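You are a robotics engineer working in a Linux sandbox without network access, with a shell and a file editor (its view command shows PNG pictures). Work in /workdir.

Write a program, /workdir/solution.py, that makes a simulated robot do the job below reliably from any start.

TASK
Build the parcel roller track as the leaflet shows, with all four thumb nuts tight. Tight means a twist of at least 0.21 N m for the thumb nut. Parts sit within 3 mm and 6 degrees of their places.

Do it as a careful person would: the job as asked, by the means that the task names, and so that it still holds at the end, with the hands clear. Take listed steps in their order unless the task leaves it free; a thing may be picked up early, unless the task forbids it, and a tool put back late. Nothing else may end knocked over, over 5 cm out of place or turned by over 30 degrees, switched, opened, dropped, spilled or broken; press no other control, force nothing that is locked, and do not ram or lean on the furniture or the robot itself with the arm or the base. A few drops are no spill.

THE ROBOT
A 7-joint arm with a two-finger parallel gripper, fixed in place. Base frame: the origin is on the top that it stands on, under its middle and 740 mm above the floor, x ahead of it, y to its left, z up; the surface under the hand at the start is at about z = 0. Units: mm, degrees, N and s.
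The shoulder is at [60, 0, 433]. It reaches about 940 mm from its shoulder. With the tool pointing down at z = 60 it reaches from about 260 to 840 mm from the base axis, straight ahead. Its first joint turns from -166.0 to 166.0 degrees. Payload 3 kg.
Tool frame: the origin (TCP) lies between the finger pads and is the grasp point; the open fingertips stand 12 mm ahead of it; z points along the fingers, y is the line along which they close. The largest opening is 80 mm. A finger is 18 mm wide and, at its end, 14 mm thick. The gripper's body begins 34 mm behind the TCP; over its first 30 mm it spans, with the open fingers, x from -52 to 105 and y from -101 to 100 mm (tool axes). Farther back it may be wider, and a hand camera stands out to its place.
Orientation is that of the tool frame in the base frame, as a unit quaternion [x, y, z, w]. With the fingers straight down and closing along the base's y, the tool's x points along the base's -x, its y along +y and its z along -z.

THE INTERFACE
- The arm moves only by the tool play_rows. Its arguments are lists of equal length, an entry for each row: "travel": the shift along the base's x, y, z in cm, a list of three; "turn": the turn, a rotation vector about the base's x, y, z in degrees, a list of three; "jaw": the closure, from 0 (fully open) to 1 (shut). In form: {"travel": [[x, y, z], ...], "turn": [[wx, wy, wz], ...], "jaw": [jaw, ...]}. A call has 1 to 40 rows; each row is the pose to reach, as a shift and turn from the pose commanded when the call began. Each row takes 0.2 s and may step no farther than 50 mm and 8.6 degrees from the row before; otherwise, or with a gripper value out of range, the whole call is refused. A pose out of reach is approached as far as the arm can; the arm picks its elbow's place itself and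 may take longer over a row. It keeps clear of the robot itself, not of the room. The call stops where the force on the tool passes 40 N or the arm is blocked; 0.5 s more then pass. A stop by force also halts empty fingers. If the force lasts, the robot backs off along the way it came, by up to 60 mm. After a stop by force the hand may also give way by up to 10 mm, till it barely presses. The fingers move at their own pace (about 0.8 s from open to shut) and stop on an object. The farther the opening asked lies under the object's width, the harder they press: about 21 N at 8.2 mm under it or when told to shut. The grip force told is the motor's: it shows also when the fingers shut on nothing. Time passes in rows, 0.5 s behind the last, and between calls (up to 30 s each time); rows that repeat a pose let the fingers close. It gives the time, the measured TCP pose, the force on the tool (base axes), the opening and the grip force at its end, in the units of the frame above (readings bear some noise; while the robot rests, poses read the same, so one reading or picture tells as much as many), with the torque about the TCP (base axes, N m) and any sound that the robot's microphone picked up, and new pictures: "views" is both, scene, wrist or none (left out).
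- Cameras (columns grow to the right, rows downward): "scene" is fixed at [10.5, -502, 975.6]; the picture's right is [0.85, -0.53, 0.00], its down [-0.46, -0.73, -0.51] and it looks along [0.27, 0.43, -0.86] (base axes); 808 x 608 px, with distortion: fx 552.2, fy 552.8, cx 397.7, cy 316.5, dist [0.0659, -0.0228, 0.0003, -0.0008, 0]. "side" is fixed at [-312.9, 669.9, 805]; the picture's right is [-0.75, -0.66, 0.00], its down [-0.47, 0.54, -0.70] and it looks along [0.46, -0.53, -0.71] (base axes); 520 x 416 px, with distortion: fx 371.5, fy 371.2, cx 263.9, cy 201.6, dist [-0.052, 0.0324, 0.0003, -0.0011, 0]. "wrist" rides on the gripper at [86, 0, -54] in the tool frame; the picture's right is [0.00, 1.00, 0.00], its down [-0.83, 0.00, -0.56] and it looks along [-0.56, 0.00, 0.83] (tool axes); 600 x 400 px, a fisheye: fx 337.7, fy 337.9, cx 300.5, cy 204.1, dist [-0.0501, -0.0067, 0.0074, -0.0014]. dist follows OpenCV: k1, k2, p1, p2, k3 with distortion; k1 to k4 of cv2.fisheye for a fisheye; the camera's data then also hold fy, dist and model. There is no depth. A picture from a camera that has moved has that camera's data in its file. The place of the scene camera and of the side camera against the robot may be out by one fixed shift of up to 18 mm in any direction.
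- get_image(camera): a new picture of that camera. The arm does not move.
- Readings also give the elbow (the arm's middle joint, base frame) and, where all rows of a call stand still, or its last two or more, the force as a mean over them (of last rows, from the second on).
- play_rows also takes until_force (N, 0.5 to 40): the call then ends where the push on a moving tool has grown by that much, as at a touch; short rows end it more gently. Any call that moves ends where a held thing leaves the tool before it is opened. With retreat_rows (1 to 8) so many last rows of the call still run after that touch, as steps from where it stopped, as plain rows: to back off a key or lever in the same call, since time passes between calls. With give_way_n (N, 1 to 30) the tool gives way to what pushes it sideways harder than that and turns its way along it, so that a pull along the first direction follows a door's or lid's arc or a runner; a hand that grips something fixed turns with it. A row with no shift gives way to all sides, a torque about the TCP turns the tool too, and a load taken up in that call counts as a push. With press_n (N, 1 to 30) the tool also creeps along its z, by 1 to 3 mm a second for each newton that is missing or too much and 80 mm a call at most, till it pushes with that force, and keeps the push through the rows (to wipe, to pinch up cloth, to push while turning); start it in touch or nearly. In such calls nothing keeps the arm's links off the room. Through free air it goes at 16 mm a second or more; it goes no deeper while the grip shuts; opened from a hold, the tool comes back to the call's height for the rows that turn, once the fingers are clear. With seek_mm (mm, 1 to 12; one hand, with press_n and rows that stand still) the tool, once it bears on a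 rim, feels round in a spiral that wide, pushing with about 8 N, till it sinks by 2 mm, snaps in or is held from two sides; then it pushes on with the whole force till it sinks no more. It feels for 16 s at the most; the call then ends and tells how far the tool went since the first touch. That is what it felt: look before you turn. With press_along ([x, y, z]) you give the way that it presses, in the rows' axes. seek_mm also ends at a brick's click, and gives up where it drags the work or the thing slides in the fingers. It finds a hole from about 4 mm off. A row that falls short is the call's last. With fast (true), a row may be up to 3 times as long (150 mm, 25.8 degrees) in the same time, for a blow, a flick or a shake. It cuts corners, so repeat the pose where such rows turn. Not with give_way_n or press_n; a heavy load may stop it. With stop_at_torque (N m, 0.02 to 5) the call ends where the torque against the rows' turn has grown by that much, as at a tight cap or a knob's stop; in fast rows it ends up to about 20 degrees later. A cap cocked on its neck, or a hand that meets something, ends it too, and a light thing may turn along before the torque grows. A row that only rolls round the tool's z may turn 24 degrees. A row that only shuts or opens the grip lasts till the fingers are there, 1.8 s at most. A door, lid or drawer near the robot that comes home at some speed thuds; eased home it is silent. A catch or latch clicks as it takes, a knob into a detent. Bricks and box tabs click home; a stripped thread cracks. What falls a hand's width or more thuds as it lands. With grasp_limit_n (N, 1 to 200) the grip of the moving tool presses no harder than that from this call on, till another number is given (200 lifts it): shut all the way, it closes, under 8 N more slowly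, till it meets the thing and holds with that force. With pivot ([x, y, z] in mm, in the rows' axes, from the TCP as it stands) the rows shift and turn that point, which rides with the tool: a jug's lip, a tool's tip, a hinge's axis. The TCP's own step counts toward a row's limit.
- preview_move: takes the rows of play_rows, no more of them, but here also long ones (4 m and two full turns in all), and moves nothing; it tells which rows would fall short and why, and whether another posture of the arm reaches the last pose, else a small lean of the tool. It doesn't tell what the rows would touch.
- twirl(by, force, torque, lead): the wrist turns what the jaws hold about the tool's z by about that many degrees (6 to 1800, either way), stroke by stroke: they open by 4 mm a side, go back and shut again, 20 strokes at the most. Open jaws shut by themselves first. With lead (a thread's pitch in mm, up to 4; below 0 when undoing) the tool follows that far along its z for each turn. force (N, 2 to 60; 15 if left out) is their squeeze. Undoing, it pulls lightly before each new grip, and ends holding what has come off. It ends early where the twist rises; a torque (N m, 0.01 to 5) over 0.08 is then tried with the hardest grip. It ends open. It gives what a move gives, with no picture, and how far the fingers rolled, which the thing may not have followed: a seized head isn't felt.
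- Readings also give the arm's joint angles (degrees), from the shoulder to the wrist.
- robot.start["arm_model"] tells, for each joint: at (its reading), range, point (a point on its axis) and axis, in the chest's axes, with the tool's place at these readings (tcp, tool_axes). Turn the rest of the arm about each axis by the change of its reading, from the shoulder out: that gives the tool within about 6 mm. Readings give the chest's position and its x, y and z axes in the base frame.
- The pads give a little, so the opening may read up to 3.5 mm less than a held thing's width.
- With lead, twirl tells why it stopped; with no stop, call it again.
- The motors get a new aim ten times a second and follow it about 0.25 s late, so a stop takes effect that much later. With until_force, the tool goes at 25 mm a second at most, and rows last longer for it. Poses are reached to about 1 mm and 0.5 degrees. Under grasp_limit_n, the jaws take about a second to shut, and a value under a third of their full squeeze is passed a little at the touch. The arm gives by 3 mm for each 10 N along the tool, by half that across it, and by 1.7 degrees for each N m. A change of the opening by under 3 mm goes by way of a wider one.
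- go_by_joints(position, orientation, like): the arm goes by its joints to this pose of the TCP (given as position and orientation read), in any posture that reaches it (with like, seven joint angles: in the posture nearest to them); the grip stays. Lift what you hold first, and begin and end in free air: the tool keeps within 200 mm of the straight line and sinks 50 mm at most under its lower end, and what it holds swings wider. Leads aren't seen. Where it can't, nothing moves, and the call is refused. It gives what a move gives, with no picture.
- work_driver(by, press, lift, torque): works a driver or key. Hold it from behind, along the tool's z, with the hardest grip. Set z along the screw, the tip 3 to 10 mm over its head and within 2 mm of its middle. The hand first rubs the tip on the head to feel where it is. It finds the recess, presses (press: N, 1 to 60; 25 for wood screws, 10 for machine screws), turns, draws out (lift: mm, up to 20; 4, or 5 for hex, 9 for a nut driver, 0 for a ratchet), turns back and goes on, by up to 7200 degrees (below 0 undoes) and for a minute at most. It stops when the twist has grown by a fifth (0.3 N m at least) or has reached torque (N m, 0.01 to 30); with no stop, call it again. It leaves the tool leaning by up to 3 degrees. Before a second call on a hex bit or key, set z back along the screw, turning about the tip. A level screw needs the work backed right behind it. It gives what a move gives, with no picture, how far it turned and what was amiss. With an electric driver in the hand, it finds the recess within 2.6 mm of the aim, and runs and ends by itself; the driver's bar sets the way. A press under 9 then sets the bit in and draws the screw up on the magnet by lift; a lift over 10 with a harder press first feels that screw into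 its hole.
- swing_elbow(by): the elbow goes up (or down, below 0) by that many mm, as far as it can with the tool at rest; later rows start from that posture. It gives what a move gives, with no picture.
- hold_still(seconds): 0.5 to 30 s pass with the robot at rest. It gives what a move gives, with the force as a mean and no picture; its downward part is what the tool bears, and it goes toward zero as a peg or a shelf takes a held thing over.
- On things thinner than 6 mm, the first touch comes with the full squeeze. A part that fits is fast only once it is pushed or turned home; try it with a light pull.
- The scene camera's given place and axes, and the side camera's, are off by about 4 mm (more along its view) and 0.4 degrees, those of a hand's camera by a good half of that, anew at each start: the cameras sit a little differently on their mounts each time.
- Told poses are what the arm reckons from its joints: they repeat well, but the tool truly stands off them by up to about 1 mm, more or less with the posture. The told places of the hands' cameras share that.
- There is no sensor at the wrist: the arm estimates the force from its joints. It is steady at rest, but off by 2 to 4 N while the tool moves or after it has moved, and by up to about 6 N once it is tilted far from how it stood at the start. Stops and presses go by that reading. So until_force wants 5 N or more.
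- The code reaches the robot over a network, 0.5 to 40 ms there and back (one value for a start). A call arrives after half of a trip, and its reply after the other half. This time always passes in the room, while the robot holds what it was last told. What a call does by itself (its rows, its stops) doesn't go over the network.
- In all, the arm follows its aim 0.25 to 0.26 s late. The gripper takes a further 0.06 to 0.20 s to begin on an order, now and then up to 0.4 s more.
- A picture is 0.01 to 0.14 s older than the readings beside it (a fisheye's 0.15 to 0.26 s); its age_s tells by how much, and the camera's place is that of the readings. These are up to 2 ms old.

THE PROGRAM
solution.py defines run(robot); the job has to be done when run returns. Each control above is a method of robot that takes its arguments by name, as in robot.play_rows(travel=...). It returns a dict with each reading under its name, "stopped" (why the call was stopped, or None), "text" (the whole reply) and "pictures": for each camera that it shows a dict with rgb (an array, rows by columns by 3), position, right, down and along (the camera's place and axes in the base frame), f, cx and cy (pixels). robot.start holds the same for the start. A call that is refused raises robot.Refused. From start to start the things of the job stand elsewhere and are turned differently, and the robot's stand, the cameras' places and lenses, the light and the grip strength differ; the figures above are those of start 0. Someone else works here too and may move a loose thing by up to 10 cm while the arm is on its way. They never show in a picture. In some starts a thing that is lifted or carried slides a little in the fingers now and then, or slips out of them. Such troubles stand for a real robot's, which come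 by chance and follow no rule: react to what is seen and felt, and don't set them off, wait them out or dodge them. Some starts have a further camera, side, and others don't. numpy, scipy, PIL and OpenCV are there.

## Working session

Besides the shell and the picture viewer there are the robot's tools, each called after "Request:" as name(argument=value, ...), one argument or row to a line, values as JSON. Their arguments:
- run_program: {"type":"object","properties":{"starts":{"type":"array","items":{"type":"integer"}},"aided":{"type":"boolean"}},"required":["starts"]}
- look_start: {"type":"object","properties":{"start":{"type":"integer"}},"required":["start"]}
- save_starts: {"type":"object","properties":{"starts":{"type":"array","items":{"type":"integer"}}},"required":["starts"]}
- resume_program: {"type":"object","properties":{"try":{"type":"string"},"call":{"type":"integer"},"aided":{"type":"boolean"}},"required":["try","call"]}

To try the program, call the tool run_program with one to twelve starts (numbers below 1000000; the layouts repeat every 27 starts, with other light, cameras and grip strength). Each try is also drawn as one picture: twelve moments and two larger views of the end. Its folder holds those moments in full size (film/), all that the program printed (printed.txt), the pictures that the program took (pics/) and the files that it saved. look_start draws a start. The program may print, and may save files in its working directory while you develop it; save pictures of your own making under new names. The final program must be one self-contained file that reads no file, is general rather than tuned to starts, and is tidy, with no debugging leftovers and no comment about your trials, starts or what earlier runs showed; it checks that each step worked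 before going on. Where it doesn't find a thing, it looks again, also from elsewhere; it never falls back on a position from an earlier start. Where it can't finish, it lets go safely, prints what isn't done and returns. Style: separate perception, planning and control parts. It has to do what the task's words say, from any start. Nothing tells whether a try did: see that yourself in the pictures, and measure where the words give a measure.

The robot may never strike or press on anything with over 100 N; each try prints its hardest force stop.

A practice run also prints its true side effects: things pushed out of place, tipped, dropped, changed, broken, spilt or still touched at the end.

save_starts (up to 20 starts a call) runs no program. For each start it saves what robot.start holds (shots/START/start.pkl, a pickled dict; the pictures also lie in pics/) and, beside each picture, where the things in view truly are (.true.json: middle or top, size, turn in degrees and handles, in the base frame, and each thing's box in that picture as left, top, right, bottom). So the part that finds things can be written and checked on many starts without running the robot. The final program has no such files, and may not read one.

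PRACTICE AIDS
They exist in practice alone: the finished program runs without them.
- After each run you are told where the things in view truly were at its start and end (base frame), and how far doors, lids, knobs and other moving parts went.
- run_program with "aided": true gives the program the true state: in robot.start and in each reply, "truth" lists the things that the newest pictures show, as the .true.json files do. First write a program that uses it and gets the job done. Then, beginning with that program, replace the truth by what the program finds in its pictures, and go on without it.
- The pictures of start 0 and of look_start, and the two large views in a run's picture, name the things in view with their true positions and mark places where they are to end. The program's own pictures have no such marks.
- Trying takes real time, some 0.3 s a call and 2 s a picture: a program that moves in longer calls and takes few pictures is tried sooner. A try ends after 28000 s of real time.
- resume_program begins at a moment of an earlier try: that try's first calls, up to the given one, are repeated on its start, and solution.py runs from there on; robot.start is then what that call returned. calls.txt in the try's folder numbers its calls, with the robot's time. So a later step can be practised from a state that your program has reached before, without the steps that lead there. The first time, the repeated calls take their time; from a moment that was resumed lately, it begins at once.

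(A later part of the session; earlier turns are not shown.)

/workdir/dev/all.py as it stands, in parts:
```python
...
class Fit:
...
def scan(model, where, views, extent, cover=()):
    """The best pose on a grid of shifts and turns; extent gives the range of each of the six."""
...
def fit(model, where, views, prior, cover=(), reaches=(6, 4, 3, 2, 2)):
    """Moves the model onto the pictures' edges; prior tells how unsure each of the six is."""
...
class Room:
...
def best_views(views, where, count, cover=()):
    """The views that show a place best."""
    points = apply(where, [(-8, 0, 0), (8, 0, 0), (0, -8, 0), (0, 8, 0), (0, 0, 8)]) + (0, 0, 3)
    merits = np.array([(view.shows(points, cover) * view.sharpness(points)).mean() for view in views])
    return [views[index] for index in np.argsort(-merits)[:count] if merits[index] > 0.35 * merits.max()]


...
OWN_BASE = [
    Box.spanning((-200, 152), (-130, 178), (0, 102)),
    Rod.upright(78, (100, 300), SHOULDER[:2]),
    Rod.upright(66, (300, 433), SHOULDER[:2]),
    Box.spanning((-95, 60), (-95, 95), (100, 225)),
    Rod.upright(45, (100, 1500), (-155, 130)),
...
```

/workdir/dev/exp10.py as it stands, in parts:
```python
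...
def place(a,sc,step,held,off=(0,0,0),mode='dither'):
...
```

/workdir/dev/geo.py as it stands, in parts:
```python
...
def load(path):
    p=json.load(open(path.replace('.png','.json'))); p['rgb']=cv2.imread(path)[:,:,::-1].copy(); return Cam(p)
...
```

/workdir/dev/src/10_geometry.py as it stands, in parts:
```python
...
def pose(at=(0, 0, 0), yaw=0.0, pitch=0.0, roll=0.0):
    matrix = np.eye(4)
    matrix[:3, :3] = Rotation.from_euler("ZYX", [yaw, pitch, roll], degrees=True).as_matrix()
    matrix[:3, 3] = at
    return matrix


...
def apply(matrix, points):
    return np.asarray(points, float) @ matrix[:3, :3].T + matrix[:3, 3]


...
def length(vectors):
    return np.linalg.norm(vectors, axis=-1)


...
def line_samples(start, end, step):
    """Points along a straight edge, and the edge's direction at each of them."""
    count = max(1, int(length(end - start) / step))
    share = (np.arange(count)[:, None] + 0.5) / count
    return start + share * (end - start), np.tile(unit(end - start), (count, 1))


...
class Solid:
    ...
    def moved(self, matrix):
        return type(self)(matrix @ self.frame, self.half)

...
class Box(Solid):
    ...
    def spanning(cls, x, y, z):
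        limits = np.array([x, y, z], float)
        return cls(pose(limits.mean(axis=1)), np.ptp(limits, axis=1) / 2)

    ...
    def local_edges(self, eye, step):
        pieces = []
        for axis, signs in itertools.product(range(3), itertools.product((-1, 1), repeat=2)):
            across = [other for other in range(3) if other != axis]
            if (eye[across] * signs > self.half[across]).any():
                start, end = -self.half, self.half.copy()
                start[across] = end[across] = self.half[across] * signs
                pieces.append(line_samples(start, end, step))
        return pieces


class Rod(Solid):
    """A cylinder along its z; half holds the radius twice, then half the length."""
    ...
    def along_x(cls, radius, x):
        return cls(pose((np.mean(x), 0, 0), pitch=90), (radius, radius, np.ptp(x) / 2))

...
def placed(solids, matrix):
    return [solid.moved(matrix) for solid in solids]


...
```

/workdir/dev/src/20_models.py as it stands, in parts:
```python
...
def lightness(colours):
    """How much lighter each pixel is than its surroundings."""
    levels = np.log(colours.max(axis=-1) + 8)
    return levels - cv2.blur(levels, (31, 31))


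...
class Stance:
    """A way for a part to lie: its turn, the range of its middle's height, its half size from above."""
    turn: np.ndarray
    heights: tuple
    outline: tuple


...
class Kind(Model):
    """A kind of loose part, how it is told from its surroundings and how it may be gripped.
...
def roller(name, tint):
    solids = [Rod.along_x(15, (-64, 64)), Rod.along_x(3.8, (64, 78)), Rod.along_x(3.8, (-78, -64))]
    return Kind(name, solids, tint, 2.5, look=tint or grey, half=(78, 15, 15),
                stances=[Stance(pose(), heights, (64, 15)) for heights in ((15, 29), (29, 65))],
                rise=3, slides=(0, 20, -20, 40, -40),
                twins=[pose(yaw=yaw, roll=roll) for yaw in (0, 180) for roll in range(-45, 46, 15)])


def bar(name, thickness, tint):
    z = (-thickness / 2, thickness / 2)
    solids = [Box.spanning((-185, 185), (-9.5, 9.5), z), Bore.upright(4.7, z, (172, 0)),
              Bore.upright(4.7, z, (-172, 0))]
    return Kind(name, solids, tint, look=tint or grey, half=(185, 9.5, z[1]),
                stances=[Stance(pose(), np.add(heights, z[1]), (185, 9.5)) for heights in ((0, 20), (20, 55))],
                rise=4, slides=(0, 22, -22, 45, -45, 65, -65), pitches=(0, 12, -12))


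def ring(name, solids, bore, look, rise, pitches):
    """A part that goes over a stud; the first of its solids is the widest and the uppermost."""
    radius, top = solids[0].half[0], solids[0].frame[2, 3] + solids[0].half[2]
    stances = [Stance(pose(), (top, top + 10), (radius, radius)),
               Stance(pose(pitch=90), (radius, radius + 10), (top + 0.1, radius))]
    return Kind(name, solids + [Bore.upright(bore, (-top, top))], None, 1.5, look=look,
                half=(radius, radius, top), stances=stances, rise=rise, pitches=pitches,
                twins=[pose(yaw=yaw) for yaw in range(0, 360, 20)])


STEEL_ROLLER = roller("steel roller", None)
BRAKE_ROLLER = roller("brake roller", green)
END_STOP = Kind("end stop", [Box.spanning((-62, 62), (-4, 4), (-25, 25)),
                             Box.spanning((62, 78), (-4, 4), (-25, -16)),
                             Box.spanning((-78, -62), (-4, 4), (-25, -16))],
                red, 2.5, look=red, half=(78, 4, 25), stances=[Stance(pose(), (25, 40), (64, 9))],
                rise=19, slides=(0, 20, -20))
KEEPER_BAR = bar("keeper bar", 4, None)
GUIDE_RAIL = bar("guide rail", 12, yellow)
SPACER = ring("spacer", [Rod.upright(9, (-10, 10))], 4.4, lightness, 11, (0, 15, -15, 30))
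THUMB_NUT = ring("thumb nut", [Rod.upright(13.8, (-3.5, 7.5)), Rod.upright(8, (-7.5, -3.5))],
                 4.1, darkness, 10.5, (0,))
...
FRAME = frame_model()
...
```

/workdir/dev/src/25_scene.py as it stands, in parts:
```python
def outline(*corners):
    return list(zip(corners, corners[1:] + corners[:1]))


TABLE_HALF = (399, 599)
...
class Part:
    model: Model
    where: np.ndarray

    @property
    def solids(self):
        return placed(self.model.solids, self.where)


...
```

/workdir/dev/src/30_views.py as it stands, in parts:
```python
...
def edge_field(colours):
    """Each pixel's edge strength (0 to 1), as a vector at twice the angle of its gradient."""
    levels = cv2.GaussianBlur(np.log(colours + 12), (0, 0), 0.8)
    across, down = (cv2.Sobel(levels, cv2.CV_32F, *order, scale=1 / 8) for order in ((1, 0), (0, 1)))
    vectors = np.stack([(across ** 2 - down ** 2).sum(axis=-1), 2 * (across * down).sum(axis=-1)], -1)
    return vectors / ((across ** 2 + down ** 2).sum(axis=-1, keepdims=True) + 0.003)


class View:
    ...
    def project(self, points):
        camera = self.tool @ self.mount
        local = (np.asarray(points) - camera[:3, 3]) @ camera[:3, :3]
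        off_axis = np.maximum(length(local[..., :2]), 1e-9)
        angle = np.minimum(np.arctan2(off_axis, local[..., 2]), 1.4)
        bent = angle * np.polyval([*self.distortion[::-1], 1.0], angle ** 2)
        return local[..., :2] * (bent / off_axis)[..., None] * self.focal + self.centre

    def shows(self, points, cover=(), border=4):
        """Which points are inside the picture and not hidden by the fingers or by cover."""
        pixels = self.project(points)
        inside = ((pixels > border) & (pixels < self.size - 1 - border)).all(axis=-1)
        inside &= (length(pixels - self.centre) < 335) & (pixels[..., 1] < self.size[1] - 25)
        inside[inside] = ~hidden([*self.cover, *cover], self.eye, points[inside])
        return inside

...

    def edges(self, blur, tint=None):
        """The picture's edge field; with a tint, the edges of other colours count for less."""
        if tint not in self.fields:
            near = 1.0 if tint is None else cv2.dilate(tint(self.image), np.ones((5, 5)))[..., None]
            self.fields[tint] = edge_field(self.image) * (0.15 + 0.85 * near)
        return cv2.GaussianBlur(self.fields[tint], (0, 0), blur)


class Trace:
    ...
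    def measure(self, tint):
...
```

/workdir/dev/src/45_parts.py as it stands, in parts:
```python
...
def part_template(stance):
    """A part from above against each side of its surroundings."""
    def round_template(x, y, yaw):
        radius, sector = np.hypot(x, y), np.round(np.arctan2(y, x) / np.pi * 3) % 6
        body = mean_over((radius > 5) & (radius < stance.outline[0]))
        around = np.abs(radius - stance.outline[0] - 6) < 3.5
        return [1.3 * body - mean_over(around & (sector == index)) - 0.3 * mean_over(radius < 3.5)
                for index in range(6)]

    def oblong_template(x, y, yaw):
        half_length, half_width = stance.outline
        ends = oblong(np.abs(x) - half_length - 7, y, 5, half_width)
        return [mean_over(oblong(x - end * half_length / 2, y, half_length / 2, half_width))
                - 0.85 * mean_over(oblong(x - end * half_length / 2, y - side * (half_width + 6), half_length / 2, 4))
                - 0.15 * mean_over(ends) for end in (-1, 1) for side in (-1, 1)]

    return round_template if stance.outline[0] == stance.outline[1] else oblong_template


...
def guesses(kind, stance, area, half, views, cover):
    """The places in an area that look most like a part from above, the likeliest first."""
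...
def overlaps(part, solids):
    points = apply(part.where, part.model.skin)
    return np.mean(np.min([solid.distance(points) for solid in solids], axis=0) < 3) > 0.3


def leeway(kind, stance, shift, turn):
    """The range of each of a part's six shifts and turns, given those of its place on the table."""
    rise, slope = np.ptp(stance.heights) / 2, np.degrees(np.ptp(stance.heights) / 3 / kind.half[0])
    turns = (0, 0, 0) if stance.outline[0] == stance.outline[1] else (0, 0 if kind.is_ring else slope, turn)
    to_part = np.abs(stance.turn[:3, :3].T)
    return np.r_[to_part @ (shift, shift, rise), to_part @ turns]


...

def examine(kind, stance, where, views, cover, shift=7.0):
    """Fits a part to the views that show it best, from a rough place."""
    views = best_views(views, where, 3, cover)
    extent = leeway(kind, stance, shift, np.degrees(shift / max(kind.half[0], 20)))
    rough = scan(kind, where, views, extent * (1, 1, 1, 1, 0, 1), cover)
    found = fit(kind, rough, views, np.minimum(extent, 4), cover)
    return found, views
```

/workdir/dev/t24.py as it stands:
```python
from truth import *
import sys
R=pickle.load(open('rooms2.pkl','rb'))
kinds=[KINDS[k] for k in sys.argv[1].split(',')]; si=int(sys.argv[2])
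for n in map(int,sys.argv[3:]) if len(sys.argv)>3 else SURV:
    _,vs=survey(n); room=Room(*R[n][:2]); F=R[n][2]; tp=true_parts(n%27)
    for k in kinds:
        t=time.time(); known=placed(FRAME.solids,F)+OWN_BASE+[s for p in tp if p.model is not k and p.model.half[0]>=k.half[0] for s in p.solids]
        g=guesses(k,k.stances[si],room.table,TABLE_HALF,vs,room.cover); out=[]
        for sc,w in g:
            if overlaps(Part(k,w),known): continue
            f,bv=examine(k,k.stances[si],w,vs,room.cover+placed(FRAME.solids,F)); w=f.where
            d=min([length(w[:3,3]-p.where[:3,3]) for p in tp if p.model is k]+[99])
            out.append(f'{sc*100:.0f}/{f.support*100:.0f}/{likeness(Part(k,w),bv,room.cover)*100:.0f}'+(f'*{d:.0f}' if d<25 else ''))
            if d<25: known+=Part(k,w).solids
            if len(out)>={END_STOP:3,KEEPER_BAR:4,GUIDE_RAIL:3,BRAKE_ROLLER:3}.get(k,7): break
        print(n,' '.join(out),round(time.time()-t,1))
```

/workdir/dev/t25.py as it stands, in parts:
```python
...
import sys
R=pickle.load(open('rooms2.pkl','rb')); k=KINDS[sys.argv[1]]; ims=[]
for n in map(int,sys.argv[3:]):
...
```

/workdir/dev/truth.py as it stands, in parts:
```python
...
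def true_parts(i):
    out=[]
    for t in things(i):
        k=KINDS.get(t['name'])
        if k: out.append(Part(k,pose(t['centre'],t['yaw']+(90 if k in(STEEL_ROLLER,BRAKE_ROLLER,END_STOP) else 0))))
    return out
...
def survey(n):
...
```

View /workdir/v/a.png

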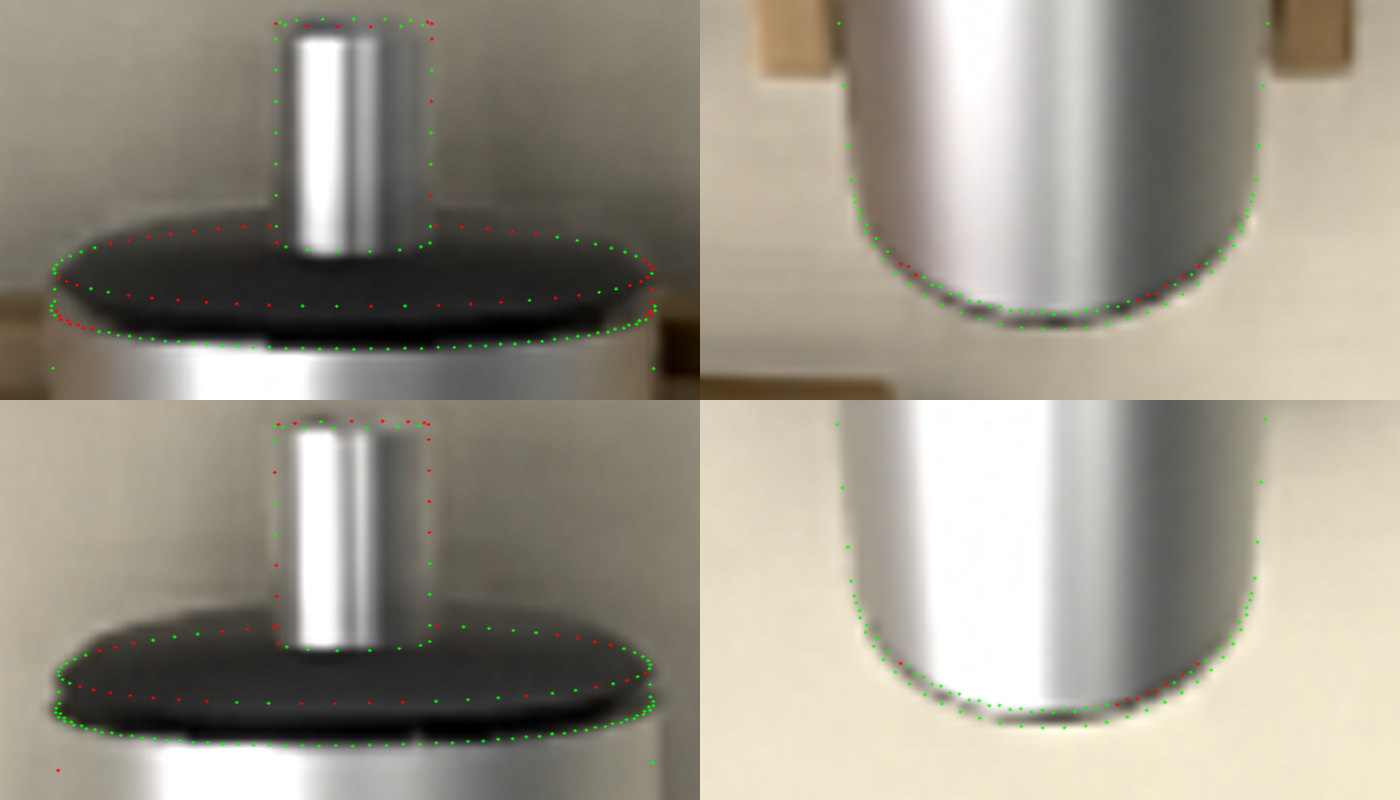

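```bash
cd /workdir/dev; python3 - <<'E'
s=open('src/20_models.py').read()
s=s.replace('''    solids = [Rod.along_x(15, (-64, 64)), Rod.along_x(3.8, (64, 78)), Rod.along_x(3.8, (-78, -64))]
''','''    solids = [Rod.along_x(15, (-63, 63)), Rod.along_x(14.6, (-64.5, 64.5)),
              Rod.along_x(3.8, (66, 77.6)), Rod.along_x(3.8, (-77.6, -66))]
''').replace("return Kind(name, solids, tint, 2.5, look=tint or grey, half=(78, 15, 15),","return Kind(name, solids, tint, 2.0, look=tint or grey, half=(78, 15, 15),")
open('src/20_models.py','w').write(s)
E
(python3 t24.py 'steel roller' 0 > o1 &  python3 t24.py 'thumb nut' 0 > o2; wait); cat o1 o2
```

```text
54 67/47/80*2 65/47/82*2 64/47/83*2 35/39/81*5 32/45/82*2 30/21/35 16/0/0 3.3
55 74/53/90*2 74/53/94*2 72/55/94*2 62/52/97*3 34/63/77*2 27/17/33 16/0/0 3.2
56 76/48/93*2 69/45/95*5 60/46/97*2 58/45/96*3 35/37/74*7 24/0/0 19/19/31 3.2
57 61/43/89*8 60/46/86*8 43/52/93*1 43/60/86*2 37/51/96*1 21/21/24 20/20/32 3.4
58 67/49/87*1 62/44/87*2 61/43/86*4 33/50/86*1 32/54/85*1 14/12/59 14/0/0 3.2
59 72/55/94*1 70/54/94*2 67/50/95*4 50/27/67*15 42/51/93*2 19/0/0 17/0/0 3.1
60 70/52/94*2 69/51/87*4 68/43/82*5 50/57/89*2 49/55/97*2 21/0/0 15/0/0 3.2
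61 70/50/86*2 55/55/81*1 54/53/94*1 50/25/83*22 43/48/95*2 19/0/0 18/0/0 3.0
62 61/58/74*1 58/59/74*1 50/55/73*2 30/50/80*0 26/16/36 25/46/60*4 15/29/50 3.5
63 66/51/77*1 62/43/71*4 61/49/68*1 59/49/76*2 32/46/67*2 19/17/56 15/0/0 3.4
64 71/51/93*1 70/49/92*1 63/58/88*1 61/47/95*5 57/47/97*1 20/0/0 18/10/39 3.4
65 70/47/95*1 70/39/96*2 51/46/92*0 44/46/96*1 37/49/89*6 18/0/0 16/19/37 3.3
66 66/51/88*0 63/54/87*1 60/49/88*0 36/56/86*2 35/51/87*4 24/0/0 16/0/0 3.2
67 83/59/97*1 82/62/97*0 76/64/95*1 76/58/97*3 40/57/97*1 26/0/0 25/19/41 3.4
68 69/42/93*2 64/39/91*2 37/37/91*3 35/45/88*2 32/43/89*1 18/0/0 14/22/54 3.4
69 76/54/92*2 71/53/92*1 69/51/88*2 46/47/94*2 43/56/85*2 33/21/34 33/21/38 3.5
70 61/54/75*1 60/55/78*1 57/50/75*1 29/46/75*3 25/47/78*3 20/0/0 16/26/48 3.2
71 67/43/90*1 63/43/86*1 53/46/97*3 38/44/91*2 37/37/92*1 14/0/0 13/32/65 3.1
72 63/51/87*1 63/55/85*1 63/55/88*1 59/49/82*1 33/54/79*1 27/29/36 17/0/0 3.2
73 71/45/96*1 70/44/96*2 68/41/88*7 45/47/93*1 43/48/92*1 21/18/38 19/0/0 3.3
74 66/45/90*6 53/51/92*3 51/49/91*3 47/54/82*3 46/39/76*11 18/23/24 17/16/45 3.5
75 67/55/91*1 67/47/89*3 64/52/88*1 39/55/89*1 37/50/90*2 17/0/0 14/21/32 3.3
76 84/47/96*3 81/47/96*3 79/47/95*2 57/46/97*2 49/40/94*3 20/24/79 18/0/0 3.2
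77 77/62/92*1 76/64/93*1 73/61/88*2 39/54/95*2 36/47/94*4 20/0/0 20/0/0 3.1
78 76/54/94*1 74/53/95*3 73/52/90*1 46/51/97*1 37/54/86*2 21/0/0 19/17/41 3.3
79 69/54/85*1 67/50/86*0 44/51/87*2 33/48/82*2 33/54/78*1 19/0/0 18/24/41 3.4
80 75/46/93*1 74/48/97*0 71/40/86*5 69/47/94*1 48/40/94*3 19/23/16 18/25/36 3.6
54 58/68/44 54/70/41 52/66/55 50/66/39 43/26/55 21/33/31 18/27/29 1.8
55 60/74/63 59/72/59 56/68/58 54/70/40 38/36/31 31/31/79 26/28/17 1.8
56 85/58/74 51/61/59 50/61/49 46/65/61 44/26/33 31/40/46 29/20/17 1.7
57 51/70/42 48/72/42 47/73/43 44/71/37 33/27/44 23/27/27 22/23/20 1.7
58 68/66/53 57/67/66 53/68/65 52/67/39 36/29/64 26/24/6 20/25/5 1.7
59 75/67/57 74/75/55 53/72/50 44/73/49 34/29/52 30/26/21 28/28/35 1.7
60 86/70/63 85/71/59 82/70/58 58/33/35 48/69/36 44/39/87 28/29/33 1.7
61 69/66/52 62/71/45 53/66/41 53/70/50 44/31/35 35/32/70 29/25/25 1.7
62 61/66/40 57/71/46 43/68/39 40/31/75 37/61/40 30/23/16 28/31/33 1.7
63 91/69/65 86/68/65 61/66/52 53/70/49 48/34/76 34/28/36 27/23/13 1.8
64 75/64/62 66/64/64 54/68/51 41/33/93 36/62/39 33/34/35 33/26/45 1.8
65 58/57/31 54/63/55 51/62/58 45/61/49 41/29/20 31/25/46 22/19/8 1.8
66 84/71/63 63/69/51 51/69/41 46/72/41 33/26/49 24/13/11 21/26/50 1.8
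67 101/71/87 93/75/73 75/72/61 66/75/65 52/34/49 25/34/29 25/25/1 1.7
68 66/56/58 60/56/65 53/61/54 48/28/63 45/60/49 31/22/2 23/21/9 1.8
69 83/72/64 70/69/61 53/71/37 47/67/39 42/35/80 41/27/40 24/29/37 1.8
70 77/64/72 62/68/49 57/64/58 52/68/41 37/33/119 33/23/19 30/29/38 1.7
71 71/58/72 54/62/67 50/60/65 50/60/56 29/29/44 27/0/0 21/24/4 1.8
72 63/69/71 55/69/66 52/71/40 45/40/59 38/73/50 19/33/38 18/22/42 1.8
73 54/60/58 52/60/52 50/62/50 48/60/53 41/23/35 24/24/37 22/22/7 1.8
74 79/65/63 60/64/49 60/66/41 54/64/44 50/24/21 40/27/20 31/33/44 1.8
75 81/73/67 74/58/51 55/73/50 43/59/36 36/30/32 27/26/29 24/19/9 1.9
76 68/58/59 64/57/71 60/59/52 54/55/61 50/22/45 30/13/-1 27/18/21 1.8
77 83/68/70 67/68/52 54/70/57 38/33/26 37/63/24 37/35/38 29/33/53 1.7
78 81/67/79 68/43/47 58/68/45 58/67/59 45/31/62 31/17/-5 26/23/-3 1.8
79 59/66/40 54/68/63 49/67/56 44/64/64 39/23/22 36/30/49 27/26/44 1.8
80 69/66/32 55/68/38 53/33/50 49/67/56 41/25/18 38/59/35 31/26/49 1.8
```

```bash
cd /workdir/dev; (python3 t24.py 'brake roller' 0 > o1; python3 t24.py 'end stop' 0 > o3) &  (python3 t24.py 'keeper bar' 0 > o2; python3 t24.py 'guide rail' 0 > o4); wait; paste o1 o3; paste o2 o4
```

```text
54 97/43/97*1 86/39/92*1 2.4	54 70/18/60 59/37/96*4 39/0/0 2.4
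55 96/46/97*1 94/43/96*2 2.4	55 71/14/82 61/46/97*1 43/0/0 2.4
56 90/46/97*2 67/52/97*3 2.3	56 62/19/59 60/38/97*4 42/0/0 2.5
57 98/54/97*1 73/48/97*1 2.4	57 70/40/97*1 64/23/95 43/0/0 2.4
58 86/44/95*1 82/47/97*1 2.5	58 65/50/97*3 27/22/97 13/0/0 2.4
59 96/48/95*1 87/53/96*1 2.4	59 75/43/97*2 49/0/0 27/28/97 2.4
60 96/43/97*2 93/51/95*4 2.5	60 62/47/97*2 49/22/96 38/21/67 2.5
61 98/45/97*1 93/44/88*1 6/8/25 2.5	61 64/46/97*1 51/0/0 46/19/87 2.3
62 84/42/95*1 77/43/95*1 2.4	62 75/44/97*6 63/20/92 42/0/0 2.3
63 94/49/97*1 92/50/97*1 2.4	63 62/39/96*1 50/0/0 40/21/95 2.2
64 93/43/96*1 92/47/97*2 2.5	64 75/29/97 63/44/97*1 39/0/0 2.4
65 92/45/97*1 80/45/97*2 2.5	65 69/36/97*1 64/25/97 46/0/0 2.4
66 96/50/97*1 95/50/97*1 2.7	66 67/21/54 43/0/0 42/48/97*1 2.4
67 97/49/94*1 91/52/94*3 8/0/0 2.6	67 70/26/94 55/44/97*2 50/0/0 2.4
68 97/43/97*1 87/42/94*1 2.6	68 71/40/97*3 55/0/0 35/21/91 2.4
69 97/48/97*1 86/46/92*1 2.7	69 66/18/59 62/46/97*2 43/0/0 2.4
70 96/46/95*1 92/46/96*2 2.3	70 64/36/97*3 56/0/0 28/22/81 2.4
71 96/40/95*2 92/42/94*3 2.4	71 77/40/97*2 51/12/74 42/0/0 2.4
72 97/53/97*1 93/47/90*2 3.0	72 72/49/97*3 44/23/94 28/0/0 2.4
73 97/44/97*2 78/44/97*3 2.7	73 72/36/97*3 64/19/86 38/0/0 2.3
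74 95/49/97*3 93/46/97*4 6/8/12 2.6	74 85/44/97*6 44/0/0 30/28/56 2.3
75 97/53/97*2 82/49/96*3 2.6	75 78/45/97*3 58/0/0 26/22/97 2.3
76 93/42/97*2 92/43/97*2 2.8	76 72/39/97*2 70/23/97 47/0/0 2.4
77 92/44/92*3 92/50/97*1 7/18/28 2.5	77 78/47/97*3 55/33/97 49/0/0 2.4
78 94/48/97*1 94/43/97*1 2.6	78 58/31/97 43/0/0 42/43/97*3 2.4
79 87/39/94*1 86/43/95*1 2.7	79 65/38/74*2 62/21/97 42/0/0 2.3
80 96/44/97*2 77/47/97*2 2.6	80 59/36/85*1 43/0/0 36/23/86 2.4
54 62/71/87*2 59/67/89*16 24/27/47 19/26/55 2.5	54 84/65/97*0 82/62/95*1 15/14/35 2.2
55 74/70/94*3 70/71/93*3 22/29/49 20/25/57 2.6	55 74/71/97*1 67/70/97*2 18/18/42 2.1
56 74/55/91*4 68/52/88 68/56/91*2 20/23/66 2.6	56 85/62/97*1 75/58/97*4 15/22/42 2.1
57 65/61/91*10 58/61/92*0 29/23/57 23/28/59 2.5	57 71/57/92*1 70/59/93*1 69/52/92 2.1
58 66/66/89*11 65/71/86*2 22/21/59 21/20/40 2.6	58 84/59/95*2 79/64/94*2 77/60/95*18 2.1
59 79/74/95*1 71/73/95*0 70/73/94 22/21/65 2.6	59 85/70/92*2 83/66/79*18 80/52/97*16 2.1
60 75/71/91*4 73/65/93*16 66/68/93*4 65/63/93*20 2.6	60 86/70/97*2 69/65/97*4 63/57/97*16 2.0
61 63/63/88*16 58/60/90*23 30/29/35 21/21/34 2.7	61 86/67/97*1 83/63/95*2 21/11/34 2.0
62 51/64/85*8 48/67/83*1 18/30/60 17/30/56 2.7	62 87/63/97*1 78/65/97*1 18/26/23 2.0
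63 47/67/74*2 45/65/75*1 18/22/55 17/21/66 2.7	63 77/62/94*1 75/60/97*18 19/14/40 2.1
64 65/67/92*3 53/65/90*12 53/62/90 49/56/82 2.6	64 87/65/96*1 70/67/96*2 18/12/25 2.1
65 68/61/93*18 60/62/93*1 26/24/57 24/21/50 2.8	65 71/57/97*1 70/53/97*1 20/18/30 2.1
66 61/68/87*8 55/67/90*1 41/60/87 21/18/55 2.7	66 79/68/88*3 77/66/93*4 75/64/86 2.1
67 64/69/97*2 59/62/94 59/66/97*13 59/63/95 2.6	67 74/65/95*1 69/74/95*2 29/14/46 2.1
68 70/64/92*2 69/66/90*1 24/22/62 22/24/55 2.8	68 89/66/97*1 83/52/97*1 22/11/32 2.1
69 69/72/89*0 64/74/90*0 19/28/29 18/28/59 2.6	69 87/68/97*0 72/71/97*0 19/12/30 2.1
70 53/66/75*10 52/64/82*17 17/24/47 14/26/61 2.6	70 86/61/97*2 84/66/96*2 21/16/23 2.1
71 68/63/89*2 67/64/86*3 65/63/89*18 60/68/81 2.6	71 86/49/97*4 75/55/97*3 20/15/31 2.2
72 64/72/85*1 63/69/87*17 22/21/60 20/22/50 3.0	72 81/60/95*1 80/66/94*1 17/15/33 2.1
73 66/62/92*1 62/61/93*1 26/25/55 25/28/62 2.9	73 76/50/97*1 65/56/97*2 23/16/39 2.2
74 56/67/94*4 56/62/93*16 52/64/92*3 29/57/91 2.7	74 64/53/91*2 63/59/97*4 17/14/61 2.1
75 63/68/90*1 61/69/88*3 22/32/53 20/24/61 3.3	75 81/62/92*2 75/49/91*11 17/14/43 2.1
76 64/59/91*11 53/56/93*8 25/25/53 24/20/42 2.7	76 63/55/97*2 57/54/97*4 51/49/93 2.1
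77 73/73/93*19 73/77/95*2 23/25/58 20/32/63 2.7	77 86/69/96*4 85/67/90 78/52/97*15 2.0
78 61/69/91*0 60/65/92*1 56/62/91 26/25/45 2.8	78 78/75/97*2 71/58/97*16 31/16/40 2.1
79 65/66/91*0 61/64/89*1 19/27/56 18/19/45 2.7	79 76/66/97*1 73/52/97*8 14/12/26 2.2
80 68/64/92*10 64/61/91 62/64/94*3 23/25/51 2.9	80 87/42/97*10 73/55/89*1 23/14/26 2.2
```

```bash
cd /workdir/dev; python3 - <<'E'
s=open('src/10_geometry.py').read()
s=s.replace("pieces.append(line_samples(start, end, step))\n        return pieces\n\n\nclass Rod","pieces.append(line_samples(start, end, max(step, self.half[axis] / 30)))\n        return pieces\n\n\nclass Rod")
open('src/10_geometry.py','w').write(s)
s=open('src/20_models.py').read()
s=s.replace("return Kind(name, solids, tint, look=tint or grey, half=(185","return Kind(name, solids, tint, 1.2, look=tint or grey, half=(185")
s=s.replace("    return levels - cv2.blur(levels, (31, 31))","    return 2.5 * (levels - cv2.blur(levels, (31, 31)))")
open('src/20_models.py','w').write(s)
s=open('src/45_parts.py').read()
old=s[s.index('def examine'):]
new='''def examine(kind, stance, where, views, cover):
    """Fits a part to the views that show its ends best, from a rough place."""
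    ends = [where @ pose((side * (kind.half[0] - 9), 0, 0)) for side in (-1, 1)]
    chosen = [view for end in ends for view in best_views(views, end, 3 if kind.is_ring else 2, cover)]
    views = [view for view in views if view in chosen]
    near = leeway(kind, stance, 7, np.degrees(7 / max(kind.half[0], 20)))
    level = near * (1, 1, 1, 1, 0, 1)
    second = (45, 1, 0, 0, 0, 0) if kind.is_bar else level * (2, 2, 0, 0, 0, 1.5)
    best = Fit(where, 0.0, near)
    for extent in (level, second, near / 2):
        found = fit(kind, scan(kind, best.where, views, extent, cover), views, np.minimum(near, 4), cover)
        best = max(best, found, key=lambda found: found.support)
    return best, views
'''
s=s.replace(old,new)
open('src/45_parts.py','w').write(s)
E
(python3 t24.py 'steel roller' 0 > o1; python3 t24.py 'end stop' 0 > o3) &  (python3 t24.py 'keeper bar' 0 > o2; python3 t24.py 'guide rail' 0 > o4); wait; paste o1 o3; paste o2 o4
```

```text
54 67/46/80*1 65/48/83*1 64/47/84*3 35/39/80*5 32/45/82*2 30/37/0 16/15/29 5.1	54 70/22/31 59/39/96*3 39/6/0 2.9
55 74/57/90*1 74/57/89*1 72/52/94*2 62/52/97*3 34/63/77*2 27/19/32 16/37/0 4.6	55 71/20/87 61/51/96*1 43/9/0 2.8
56 76/48/93*2 69/45/93*2 60/48/95*0 58/44/95*2 35/40/79*7 24/27/33 19/19/31 4.9	56 62/19/59 60/46/96*4 42/41/0 2.7
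57 61/51/93*3 60/53/96*1 43/53/92*2 43/56/87*2 37/52/94*1 21/32/2 20/26/0 4.7	57 70/40/97*1 64/28/97 43/29/0 2.8
58 67/52/86*1 62/53/87*1 61/49/85*3 33/51/85*1 32/42/79*4 14/15/57 14/31/0 4.4	58 65/50/97*3 27/32/96 13/3/0 2.9
59 72/55/93*1 70/53/94*1 67/51/96*3 50/57/95*1 42/51/93*2 19/50/0 17/25/0 4.9	59 75/43/97*2 49/32/0 27/31/82 2.8
60 70/51/96*4 69/52/93*2 68/52/87*2 50/54/90*2 49/56/95*2 21/37/48 15/27/30 4.5	60 62/48/96*3 49/27/95 38/25/88 2.7
61 70/48/89*1 55/54/94*1 54/53/94*1 50/25/84*21 43/56/92*1 19/25/50 18/16/36 4.4	61 64/48/96*2 51/19/0 46/20/96 2.7
62 61/58/71*3 58/56/72*3 50/55/77*2 30/50/80*0 26/17/36 25/46/56*5 15/31/51 4.7	62 75/44/97*6 63/22/95 42/6/0 2.9
63 66/51/78*2 62/49/81*2 61/48/63*2 59/50/72*1 32/46/67*2 19/25/46 15/14/50 4.8	63 62/45/96*3 50/26/0 40/29/95 2.7
64 71/48/93*1 70/51/89*2 63/58/91*2 61/49/89*2 57/47/97*1 20/34/29 18/18/35 4.5	64 75/34/88 63/44/96*2 39/7/0 2.7
65 70/46/96*1 70/43/97*1 51/47/91*0 44/37/96*5 37/49/85*3 18/22/44 16/21/37 4.5	65 69/36/97*1 64/25/97 46/9/47 2.8
66 66/50/85*2 63/46/86*5 60/45/86*3 36/56/87*1 35/51/86*4 24/25/39 16/25/58 4.3	66 67/33/88 43/29/0 42/48/97*1 2.8
67 83/60/96*1 82/60/97*0 76/62/97*1 76/55/96*4 40/53/97*1 26/32/63 25/19/41 4.8	67 70/29/80 55/47/96*2 50/26/45 2.5
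68 69/43/93*3 64/42/90*1 37/38/89*3 35/42/89*4 32/43/85*1 18/29/0 14/28/56 4.4	68 71/33/97*3 55/20/0 35/21/91 2.7
69 76/55/91*1 71/52/93*1 69/52/86*2 46/55/95*2 43/56/90*0 33/26/31 33/43/0 5.1	69 66/27/92 62/51/96*3 43/20/0 2.6
70 61/52/72*1 60/54/79*1 57/55/76*1 29/55/73*2 25/52/71*1 20/35/0 16/30/48 4.9	70 64/43/96*3 56/28/0 28/27/87 2.6
71 67/44/88*1 63/43/86*3 53/43/95*4 38/45/91*2 37/41/93*0 14/26/49 13/37/68 4.2	71 77/37/87*2 51/15/76 42/17/0 3.0
72 63/52/83*1 63/55/86*1 63/55/88*1 59/55/84*0 33/57/87*1 27/24/35 17/35/0 4.6	72 72/49/97*3 44/32/96 28/31/0 2.6
73 71/45/96*1 70/44/96*2 68/44/95*2 45/39/93*8 43/48/89*0 21/25/9 19/23/0 4.6	73 72/37/97*2 64/24/92 38/14/0 2.6
74 66/48/89*1 53/55/91*2 51/52/92*4 47/56/83*3 46/57/88*2 18/26/15 17/23/45 4.6	74 85/44/97*6 44/20/0 30/33/96 2.6
75 67/46/89*4 67/51/90*2 64/52/88*1 39/56/89*2 37/57/90*2 17/40/57 14/26/31 4.6	75 78/45/97*3 58/36/0 26/34/96 2.6
76 84/45/96*5 81/47/96*4 79/46/93*2 57/46/96*2 49/39/92*2 20/22/66 18/47/0 4.7	76 72/39/96*2 70/21/60 47/11/0 2.7
77 77/61/93*1 76/64/92*1 73/60/91*1 39/54/95*2 36/45/96*8 20/40/0 20/48/0 4.7	77 78/47/97*3 55/39/96 49/16/0 2.7
78 76/52/92*2 74/54/94*3 73/55/85*2 46/55/93*2 37/50/89*1 21/15/18 19/21/40 4.3	78 58/22/80 43/29/0 42/43/97*3 2.7
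79 69/52/88*2 67/52/85*1 44/51/87*5 33/47/83*1 33/54/79*1 19/0/0 18/25/43 4.3	79 65/46/96*3 62/29/92 42/21/0 2.7
80 75/48/94*2 74/48/95*1 71/48/90*1 69/47/94*1 48/40/94*3 19/23/16 18/23/26 5.0	80 59/38/97*1 43/31/0 36/23/86 2.8
54 62/64/86*1 59/65/89*1 24/17/56 19/22/46 3.6	54 84/55/90*1 82/58/84*1 15/11/31 2.5
55 74/64/94*2 70/65/94*2 22/23/53 20/26/59 3.4	55 74/66/90*1 67/68/87*1 18/10/25 2.6
56 74/50/91*1 68/54/92*1 68/54/92*1 20/17/58 3.2	56 85/51/95*1 75/52/93*1 15/19/44 2.3
57 65/61/93*0 58/58/93*0 29/28/46 23/27/49 3.4	57 71/56/92*1 70/58/85*0 18/8/40 2.4
58 66/64/87*2 65/68/84*1 22/18/59 21/24/43 3.2	58 84/56/85*2 79/61/94*2 15/10/34 2.3
59 79/73/93*3 71/76/92*1 70/76/92*0 22/24/31 2.8	59 85/65/94*1 80/59/97*1 20/14/29 2.1
60 75/60/91*9 73/60/91*9 66/58/88*8 65/57/88*10 3.3	60 86/54/80*7 69/60/91*2 62/43/92*15 2.5
61 63/63/92*2 58/59/90*1 30/29/41 21/20/35 3.3	61 86/51/74*1 83/59/84*1 21/8/29 2.6
62 51/64/82*1 48/64/81*1 18/25/50 17/19/55 3.3	62 87/56/89*1 78/64/97*1 18/15/17 2.2
63 47/63/77*2 45/59/76*2 18/15/53 17/22/59 3.3	63 77/59/80*1 75/59/88*1 19/10/35 2.4
64 65/59/91*2 53/59/91*2 53/62/90*2 49/62/91*2 3.3	64 87/57/93*1 70/62/93*1 18/9/21 2.4
65 68/63/95*1 60/58/94*1 26/27/48 24/23/47 3.2	65 71/55/97*1 70/52/95*1 59/40/95*17 2.2
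66 61/65/89*1 55/64/90*1 41/63/89*22 21/15/47 3.0	66 79/65/91*1 77/64/93*3 16/9/28 2.3
67 64/68/96*1 59/69/96*1 59/66/97*1 59/68/96*1 3.0	67 74/64/96*1 69/73/96*2 29/19/46 2.6
68 70/52/89*16 69/66/88*2 24/30/62 22/21/52 2.9	68 89/63/97*2 83/51/97*2 22/9/33 2.5
69 69/65/88*0 64/66/89*1 19/27/53 18/23/59 3.2	69 87/62/94*0 72/68/95*0 19/10/31 2.6
70 53/67/74*2 52/64/72*2 17/21/47 14/22/53 3.0	70 86/59/97*2 84/61/95*1 21/13/24 2.2
71 68/64/87*1 67/61/87*1 65/61/88*1 60/57/88*17 2.4	71 86/53/78*3 75/49/75*2 20/10/28 2.4
72 64/68/83*1 63/67/85*1 22/23/50 20/21/47 3.0	72 81/57/85*1 80/64/94*1 17/13/30 2.3
73 66/59/94*1 62/57/94*1 26/19/51 25/24/67 3.3	73 76/50/96*1 65/55/97*1 23/11/32 2.5
74 56/57/91*2 56/57/91*2 52/55/89*4 25/23/41 3.0	74 64/55/92*1 63/64/92*3 16/14/57 2.4
75 63/63/88*1 61/64/89*2 22/27/40 20/27/55 3.2	75 81/59/82*2 75/58/88*2 17/9/31 2.5
76 64/60/93*2 53/55/94*2 25/26/46 24/19/34 3.1	76 63/51/90*3 57/50/97*3 51/51/94*19 2.3
77 73/73/92*2 73/75/92*1 23/25/52 20/30/54 3.0	77 86/66/94*2 78/57/98*4 26/16/34 2.4
78 61/67/91*0 60/64/92*1 56/65/90*0 26/30/60 3.0	78 78/71/98*1 71/62/97*1 31/14/38 2.4
79 65/60/89*1 61/60/90*1 19/21/62 18/26/49 3.2	79 76/64/97*1 73/52/98*1 14/8/21 2.4
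80 68/60/92*2 64/57/93*1 62/58/94*3 23/16/51 3.4	80 87/41/96*7 73/53/82*1 23/10/25 2.7
```

```bash
cd /workdir/dev; python3 - <<'E'
s=open('src/20_models.py').read()
s=s.replace('''    """A way for a part to lie: its turn, the range of its middle's height, its half size from above."""
    turn: np.ndarray
    heights: tuple
    outline: tuple
''','''    """A way for a part to lie.

    It has the range of the middle's height, half the size from above, the turn from the part's
    upright pose, and how far it may roll and pitch from that.
    """
    heights: tuple
    outline: tuple
    turn: np.ndarray = field(default_factory=pose)
    sway: tuple = (0, 0)

    @property
    def is_round(self):
        return self.outline[0] == self.outline[1]
''')
s=s.replace("stances=[Stance(pose(), heights, (64, 15)) for heights in ((15, 29), (29, 65))],","stances=[Stance((15, 29), (64, 15), sway=(0, 4)), Stance((24, 44), (64, 15), sway=(0, 16)),\n                         Stance((44, 68), (64, 15), sway=(0, 16))],")
s=s.replace('''                stances=[Stance(pose(), np.add(heights, z[1]), (185, 9.5)) for heights in ((0, 20), (20, 55))],
''','''                stances=[Stance((z[1], z[1] + 20), (185, 9.5), sway=(2, 2)),
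                         Stance((9, 29), (185, 7), pose(roll=90), (30, 2)),
                         Stance((24, 60), (185, 9.5), sway=(8, 8))],
''')
s=s.replace('''    stances = [Stance(pose(), (top, top + 10), (radius, radius)),
               Stance(pose(pitch=90), (radius, radius + 10), (top + 0.1, radius))]''','''    stances = [Stance((top, top + 10), (radius, radius)),
               Stance((radius - 1, radius + 9), (top + 0.1, radius), pose(pitch=90), (0, 8))]''')
s=s.replace("stances=[Stance(pose(), (25, 40), (64, 9))],","stances=[Stance((25, 40), (64, 9))],")
open('src/20_models.py','w').write(s)
s=open('src/45_parts.py').read()
s=s.replace("stance.outline[0] == stance.outline[1]","stance.is_round")
old=s[s.index('def leeway'):]
new='''def leeway(stance, shift, sway=1.0):
    """The range of a part's six shifts and turns, if its place on the table is known to within shift."""
    turn = 0 if stance.is_round else np.degrees(shift / max(stance.outline[0], 20))
    to_part = np.abs(stance.turn[:3, :3].T)
    return np.r_[to_part @ (shift, shift, np.ptp(stance.heights) / 2),
                 to_part @ (*np.multiply(stance.sway, sway), turn)]


def likeness(part, views, cover):
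    """How much a part's skin has the look of its kind."""
    points, shares = apply(part.where, part.model.skin), [0.0]
    for view in views:
        columns, rows = np.int32(view.project(points[view.shows(points, cover)]) + 0.5).T
        shares.extend(view.layer(part.model.look)[rows, columns])
    return float(np.mean(shares))


def examine(kind, stance, where, views, cover):
    """Fits a part to the views that show its ends best, from a rough place."""
    ends = [where @ pose((side * (kind.half[0] - 9), 0, 0)) for side in (-1, 1)]
    chosen = [view for end in ends for view in best_views(views, end, 3 if kind.is_ring else 2, cover)]
    views = [view for view in views if view in chosen]
    wider = (45, 0, 0, 0, 0, 0) if kind.is_bar else leeway(stance, 14, 0) * (1, 1, 0.5, 1, 1, 0.7)
    best = Fit(where, 0.0, None)
    for extent in (leeway(stance, 7, max(stance.sway) > 5), wider, leeway(stance, 3.5) * 0.7):
        found = fit(kind, scan(kind, best.where, views, extent, cover), views,
                    np.minimum(leeway(stance, 7), 5), cover)
        best = max(best, found, key=lambda found: found.support)
    is_alike = likeness(Part(kind, best.where), views, cover) > 0.3
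    return Part(kind, best.where, stance, best.support * is_alike)


def find_parts(kind, count, area, half, views, cover, known):
    """Up to count parts of a kind in an area of the table, apart from the known solids."""
    found = []
    for stance in kind.stances:
        tries = count - len(found) + 4
        for score, where in guesses(kind, stance, area, half, views, cover):
            if tries == 0 or (len(found) >= count and score < 0.8 * least_score):
                break
            if overlaps(Part(kind, where), known + [solid for part in found for solid in part.solids]):
                continue
            part, tries = examine(kind, stance, where, views, cover), tries - 1
            if part.support > (0.42 if kind.is_ring else 0.33) and not overlaps(part, known):
                found, least_score = distinct(found + [part]), score
        if len(found) >= count and min(part.support for part in found[:count]) > SURE_SUPPORT[kind]:
            break
    return found[:count]


def distinct(parts):
    """The parts, best first, without those that lie where a better one does."""
    kept = []
    for part in sorted(parts, key=lambda part: -part.support):
        if not any(overlaps(part, other.solids) for other in kept):
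            kept.append(part)
    return kept
'''
s=s.replace(old,new).replace("SURE_SUPPORT[kind]","(0.45 if kind.is_bar else 0)")
open('src/45_parts.py','w').write(s)
s=open('src/25_scene.py').read()
s=s.replace('''    model: Model
    where: np.ndarray
''','''    model: Model
    where: np.ndarray
    stance: Stance = None
    support: float = 0.0
''')
open('src/25_scene.py','w').write(s)
s=open('src/30_views.py').read()
s=s.replace('''    def edges(self, blur, tint=None):
        """The picture's edge field; with a tint, the edges of other colours count for less."""
        if tint not in self.fields:
            near = 1.0 if tint is None else cv2.dilate(tint(self.image), np.ones((5, 5)))[..., None]
            self.fields[tint] = edge_field(self.image) * (0.15 + 0.85 * near)
        return cv2.GaussianBlur(self.fields[tint], (0, 0), blur)
''','''    def layer(self, measure):
        if measure not in self.fields:
            self.fields[measure] = measure(self.image)
        return self.fields[measure]

    def edges(self, blur, tint=None):
        """The picture's edge field; with a tint, the edges of other colours count for less."""
        near = 1.0 if tint is None else cv2.dilate(self.layer(tint), np.ones((5, 5)))[..., None]
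        return cv2.GaussianBlur(self.layer(edge_field) * (0.15 + 0.85 * near), (0, 0), blur)
''')
open('src/30_views.py','w').write(s)
E
cat > t27.py <<'E'
from truth import *
import sys
R=pickle.load(open('rooms2.pkl','rb'))
STOCK={GUIDE_RAIL:2,KEEPER_BAR:2,BRAKE_ROLLER:2,STEEL_ROLLER:5,END_STOP:1,THUMB_NUT:4,SPACER:4}
for n in map(int,sys.argv[1:]):
    _,vs=survey(n); room=Room(*R[n][:2]); F=R[n][2]; tp=true_parts(n%27); t=time.time()
    work=placed(FRAME.solids,F); known=work+OWN_BASE; out=[]; allp=[]
    for k,c in STOCK.items():
        extra=[Box.spanning((130,200),(-68,68),(0,75)).moved(F)] if k is END_STOP else []
        ps=find_parts(k,c,room.table,TABLE_HALF,vs,room.cover+work,known+extra); allp+=ps
        known=known+[s for p in ps for s in p.solids]; o=[]
        for p in ps:
            d=min([length(p.where[:3,3]-q.where[:3,3]) for q in tp if q.model is k]+[99])
            o.append(f'{p.support*100:.0f}'+(f'*{d:.0f}' if 4<d<40 else '')+('' if p.stance is k.stances[0] else f'S{k.stances.index(p.stance)}'))
        out.append(','.join(o)+(' MISSING' if len(ps)<c else ''))
    print(n,' | '.join(out),round(time.time()-t),flush=True)
    pickle.dump([(p.model.name,p.where,p.model.stances.index(p.stance),p.support) for p in allp],open(f'inv{n}.pkl','wb'))
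E
(python3 t27.py $(seq 54 67) > o1 & python3 t27.py $(seq 68 80) > o2; wait); cat o1 o2
```

```text
54 59,57 | 65,64 | 42,42 | 48,47,46,45,39*5 | 39 | 70,68,66,66 | 62,53,50,46 19
55 69,66 | 65,64 | 43,42 | 63,57,57,53,52 | 50 | 74,72,70,68 | 68,62,59,57 18
56 53,53 | 54,50 | 49*9,46 | 48,48,45,45,40*7 | 45*4 | 65,61,61,58 | 63,50,49,46 18
57 58,57 | 61,58 | 56,49 | 56,54,53,52,51 | 40 | 73,72,71,70 | 66,59,59,55 15
58 61,57 | 68,65 | 49,40 | 54,52,51,51,49 | 49 | 68,67,67,66 | 64,55,55,51 14
59 65,59 | 76,75 | 53,52 | 57,55,53,51,51 | 42 | 75,73,72,67 | 62,60,54,54 16
60 62,56*6 | 60*9,58*9 | 51*4,41 | 56,54,52,52,51 | 48 | 71,70,70,69 | 59,59,58,56 19
61 61,53 | 63,59 | 44,44 | 56,54,53,48,45S1 | 48 | 71,70,66,66 | 65,60,55,54 21
62 64,56 | 64,63 | 43,43 | 58,56,55,50,46*4 | 42 | 71,69,66,61 | 60,57,56,52 17
63 62,60 | 63,59 | 51,46 | 50,50,49,48,46 | 45 | 70,69,68,66 | 59,56,56,54 16
64 62,58 | 62,59 | 49,43 | 57,51,49,48,47 | 44 | 68,64,64,62 | 63,61,59,54 18
65 55,52 | 65,59 | 47,46 | 49,47,46,43,39*8 | 36 | 63,62,61,57 | 60,59,48,46 19
66 65,64 | 65,64 | 53,52 | 56,54,51,50,49 | 47 | 72,71,70,69 | 61,57,54,50*4 19
67 73,64 | 70,68 | 58,54 | 62,60,60,57,53 | 47 | 75,75,72,71 | 62,61,60,56 19
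68 63,56 | 66,65 | 45,44 | 43,43,42,41*8,40*5 |  MISSING | 61,60,56,56 | 57,54,46,43 18
69 69,62 | 66,65 | 48*6,44 | 56,55,55,52,52 | 51 | 72,71,69,67 | 62,58,58,58 18
70 63,59 | 68,65 | 51,46 | 55,55,54,53,52 | 43 | 68,68,64,64 | 60,55,54,53 17
71 59,49 | 64,62 | 43,42 | 45,44,43,43,41 | 37 | 62,60,58 MISSING | 54,51,48,46 18
72 65,59 | 68,68 | 54,48 | 57,55,55,55,53 | 49 | 73,71,69,69 | 66,58,53,53 14
73 55,50 | 60,58 | 46,44 | 48,45,44,44,39*8 | 36 | 62,60,60,60 | 51,49,45,43 16
74 64,56 | 58,56 | 46,43 | 57,56,55,52,48 | 44*6 | 66,65,64,64 | 56,54,52,52 17
75 60,59 | 64,63 | 50,50 | 57,57,53,52,46 | 45 | 73,73,60,59 | 64,59,58,53 17
76 52,50 | 62,54 | 44,41 | 47,46,46,45*5,39 | 39 | 59,58,57,55 | 51*4,48,47,47 16
77 67,57 | 77,73 | 51,44 | 64,61,60,54,45*8 | 47 | 70,68,68,63 | 67*4,60,57 MISSING 19
78 71,63 | 67,64 | 47,43 | 54,54,54,53,50 | 43 | 68,67,67,43 | 68,65,60,60 17
79 66,52 | 61,60 | 43,41 | 54,53,52,51*7,47 | 46 | 68,67,66,64 | 67,64,63,54 19
80 53,42*7 | 60,59 | 49,44 | 48,48,48,47,40 | 38 | 68,67,66,59 | 53,52,52,52 24
```

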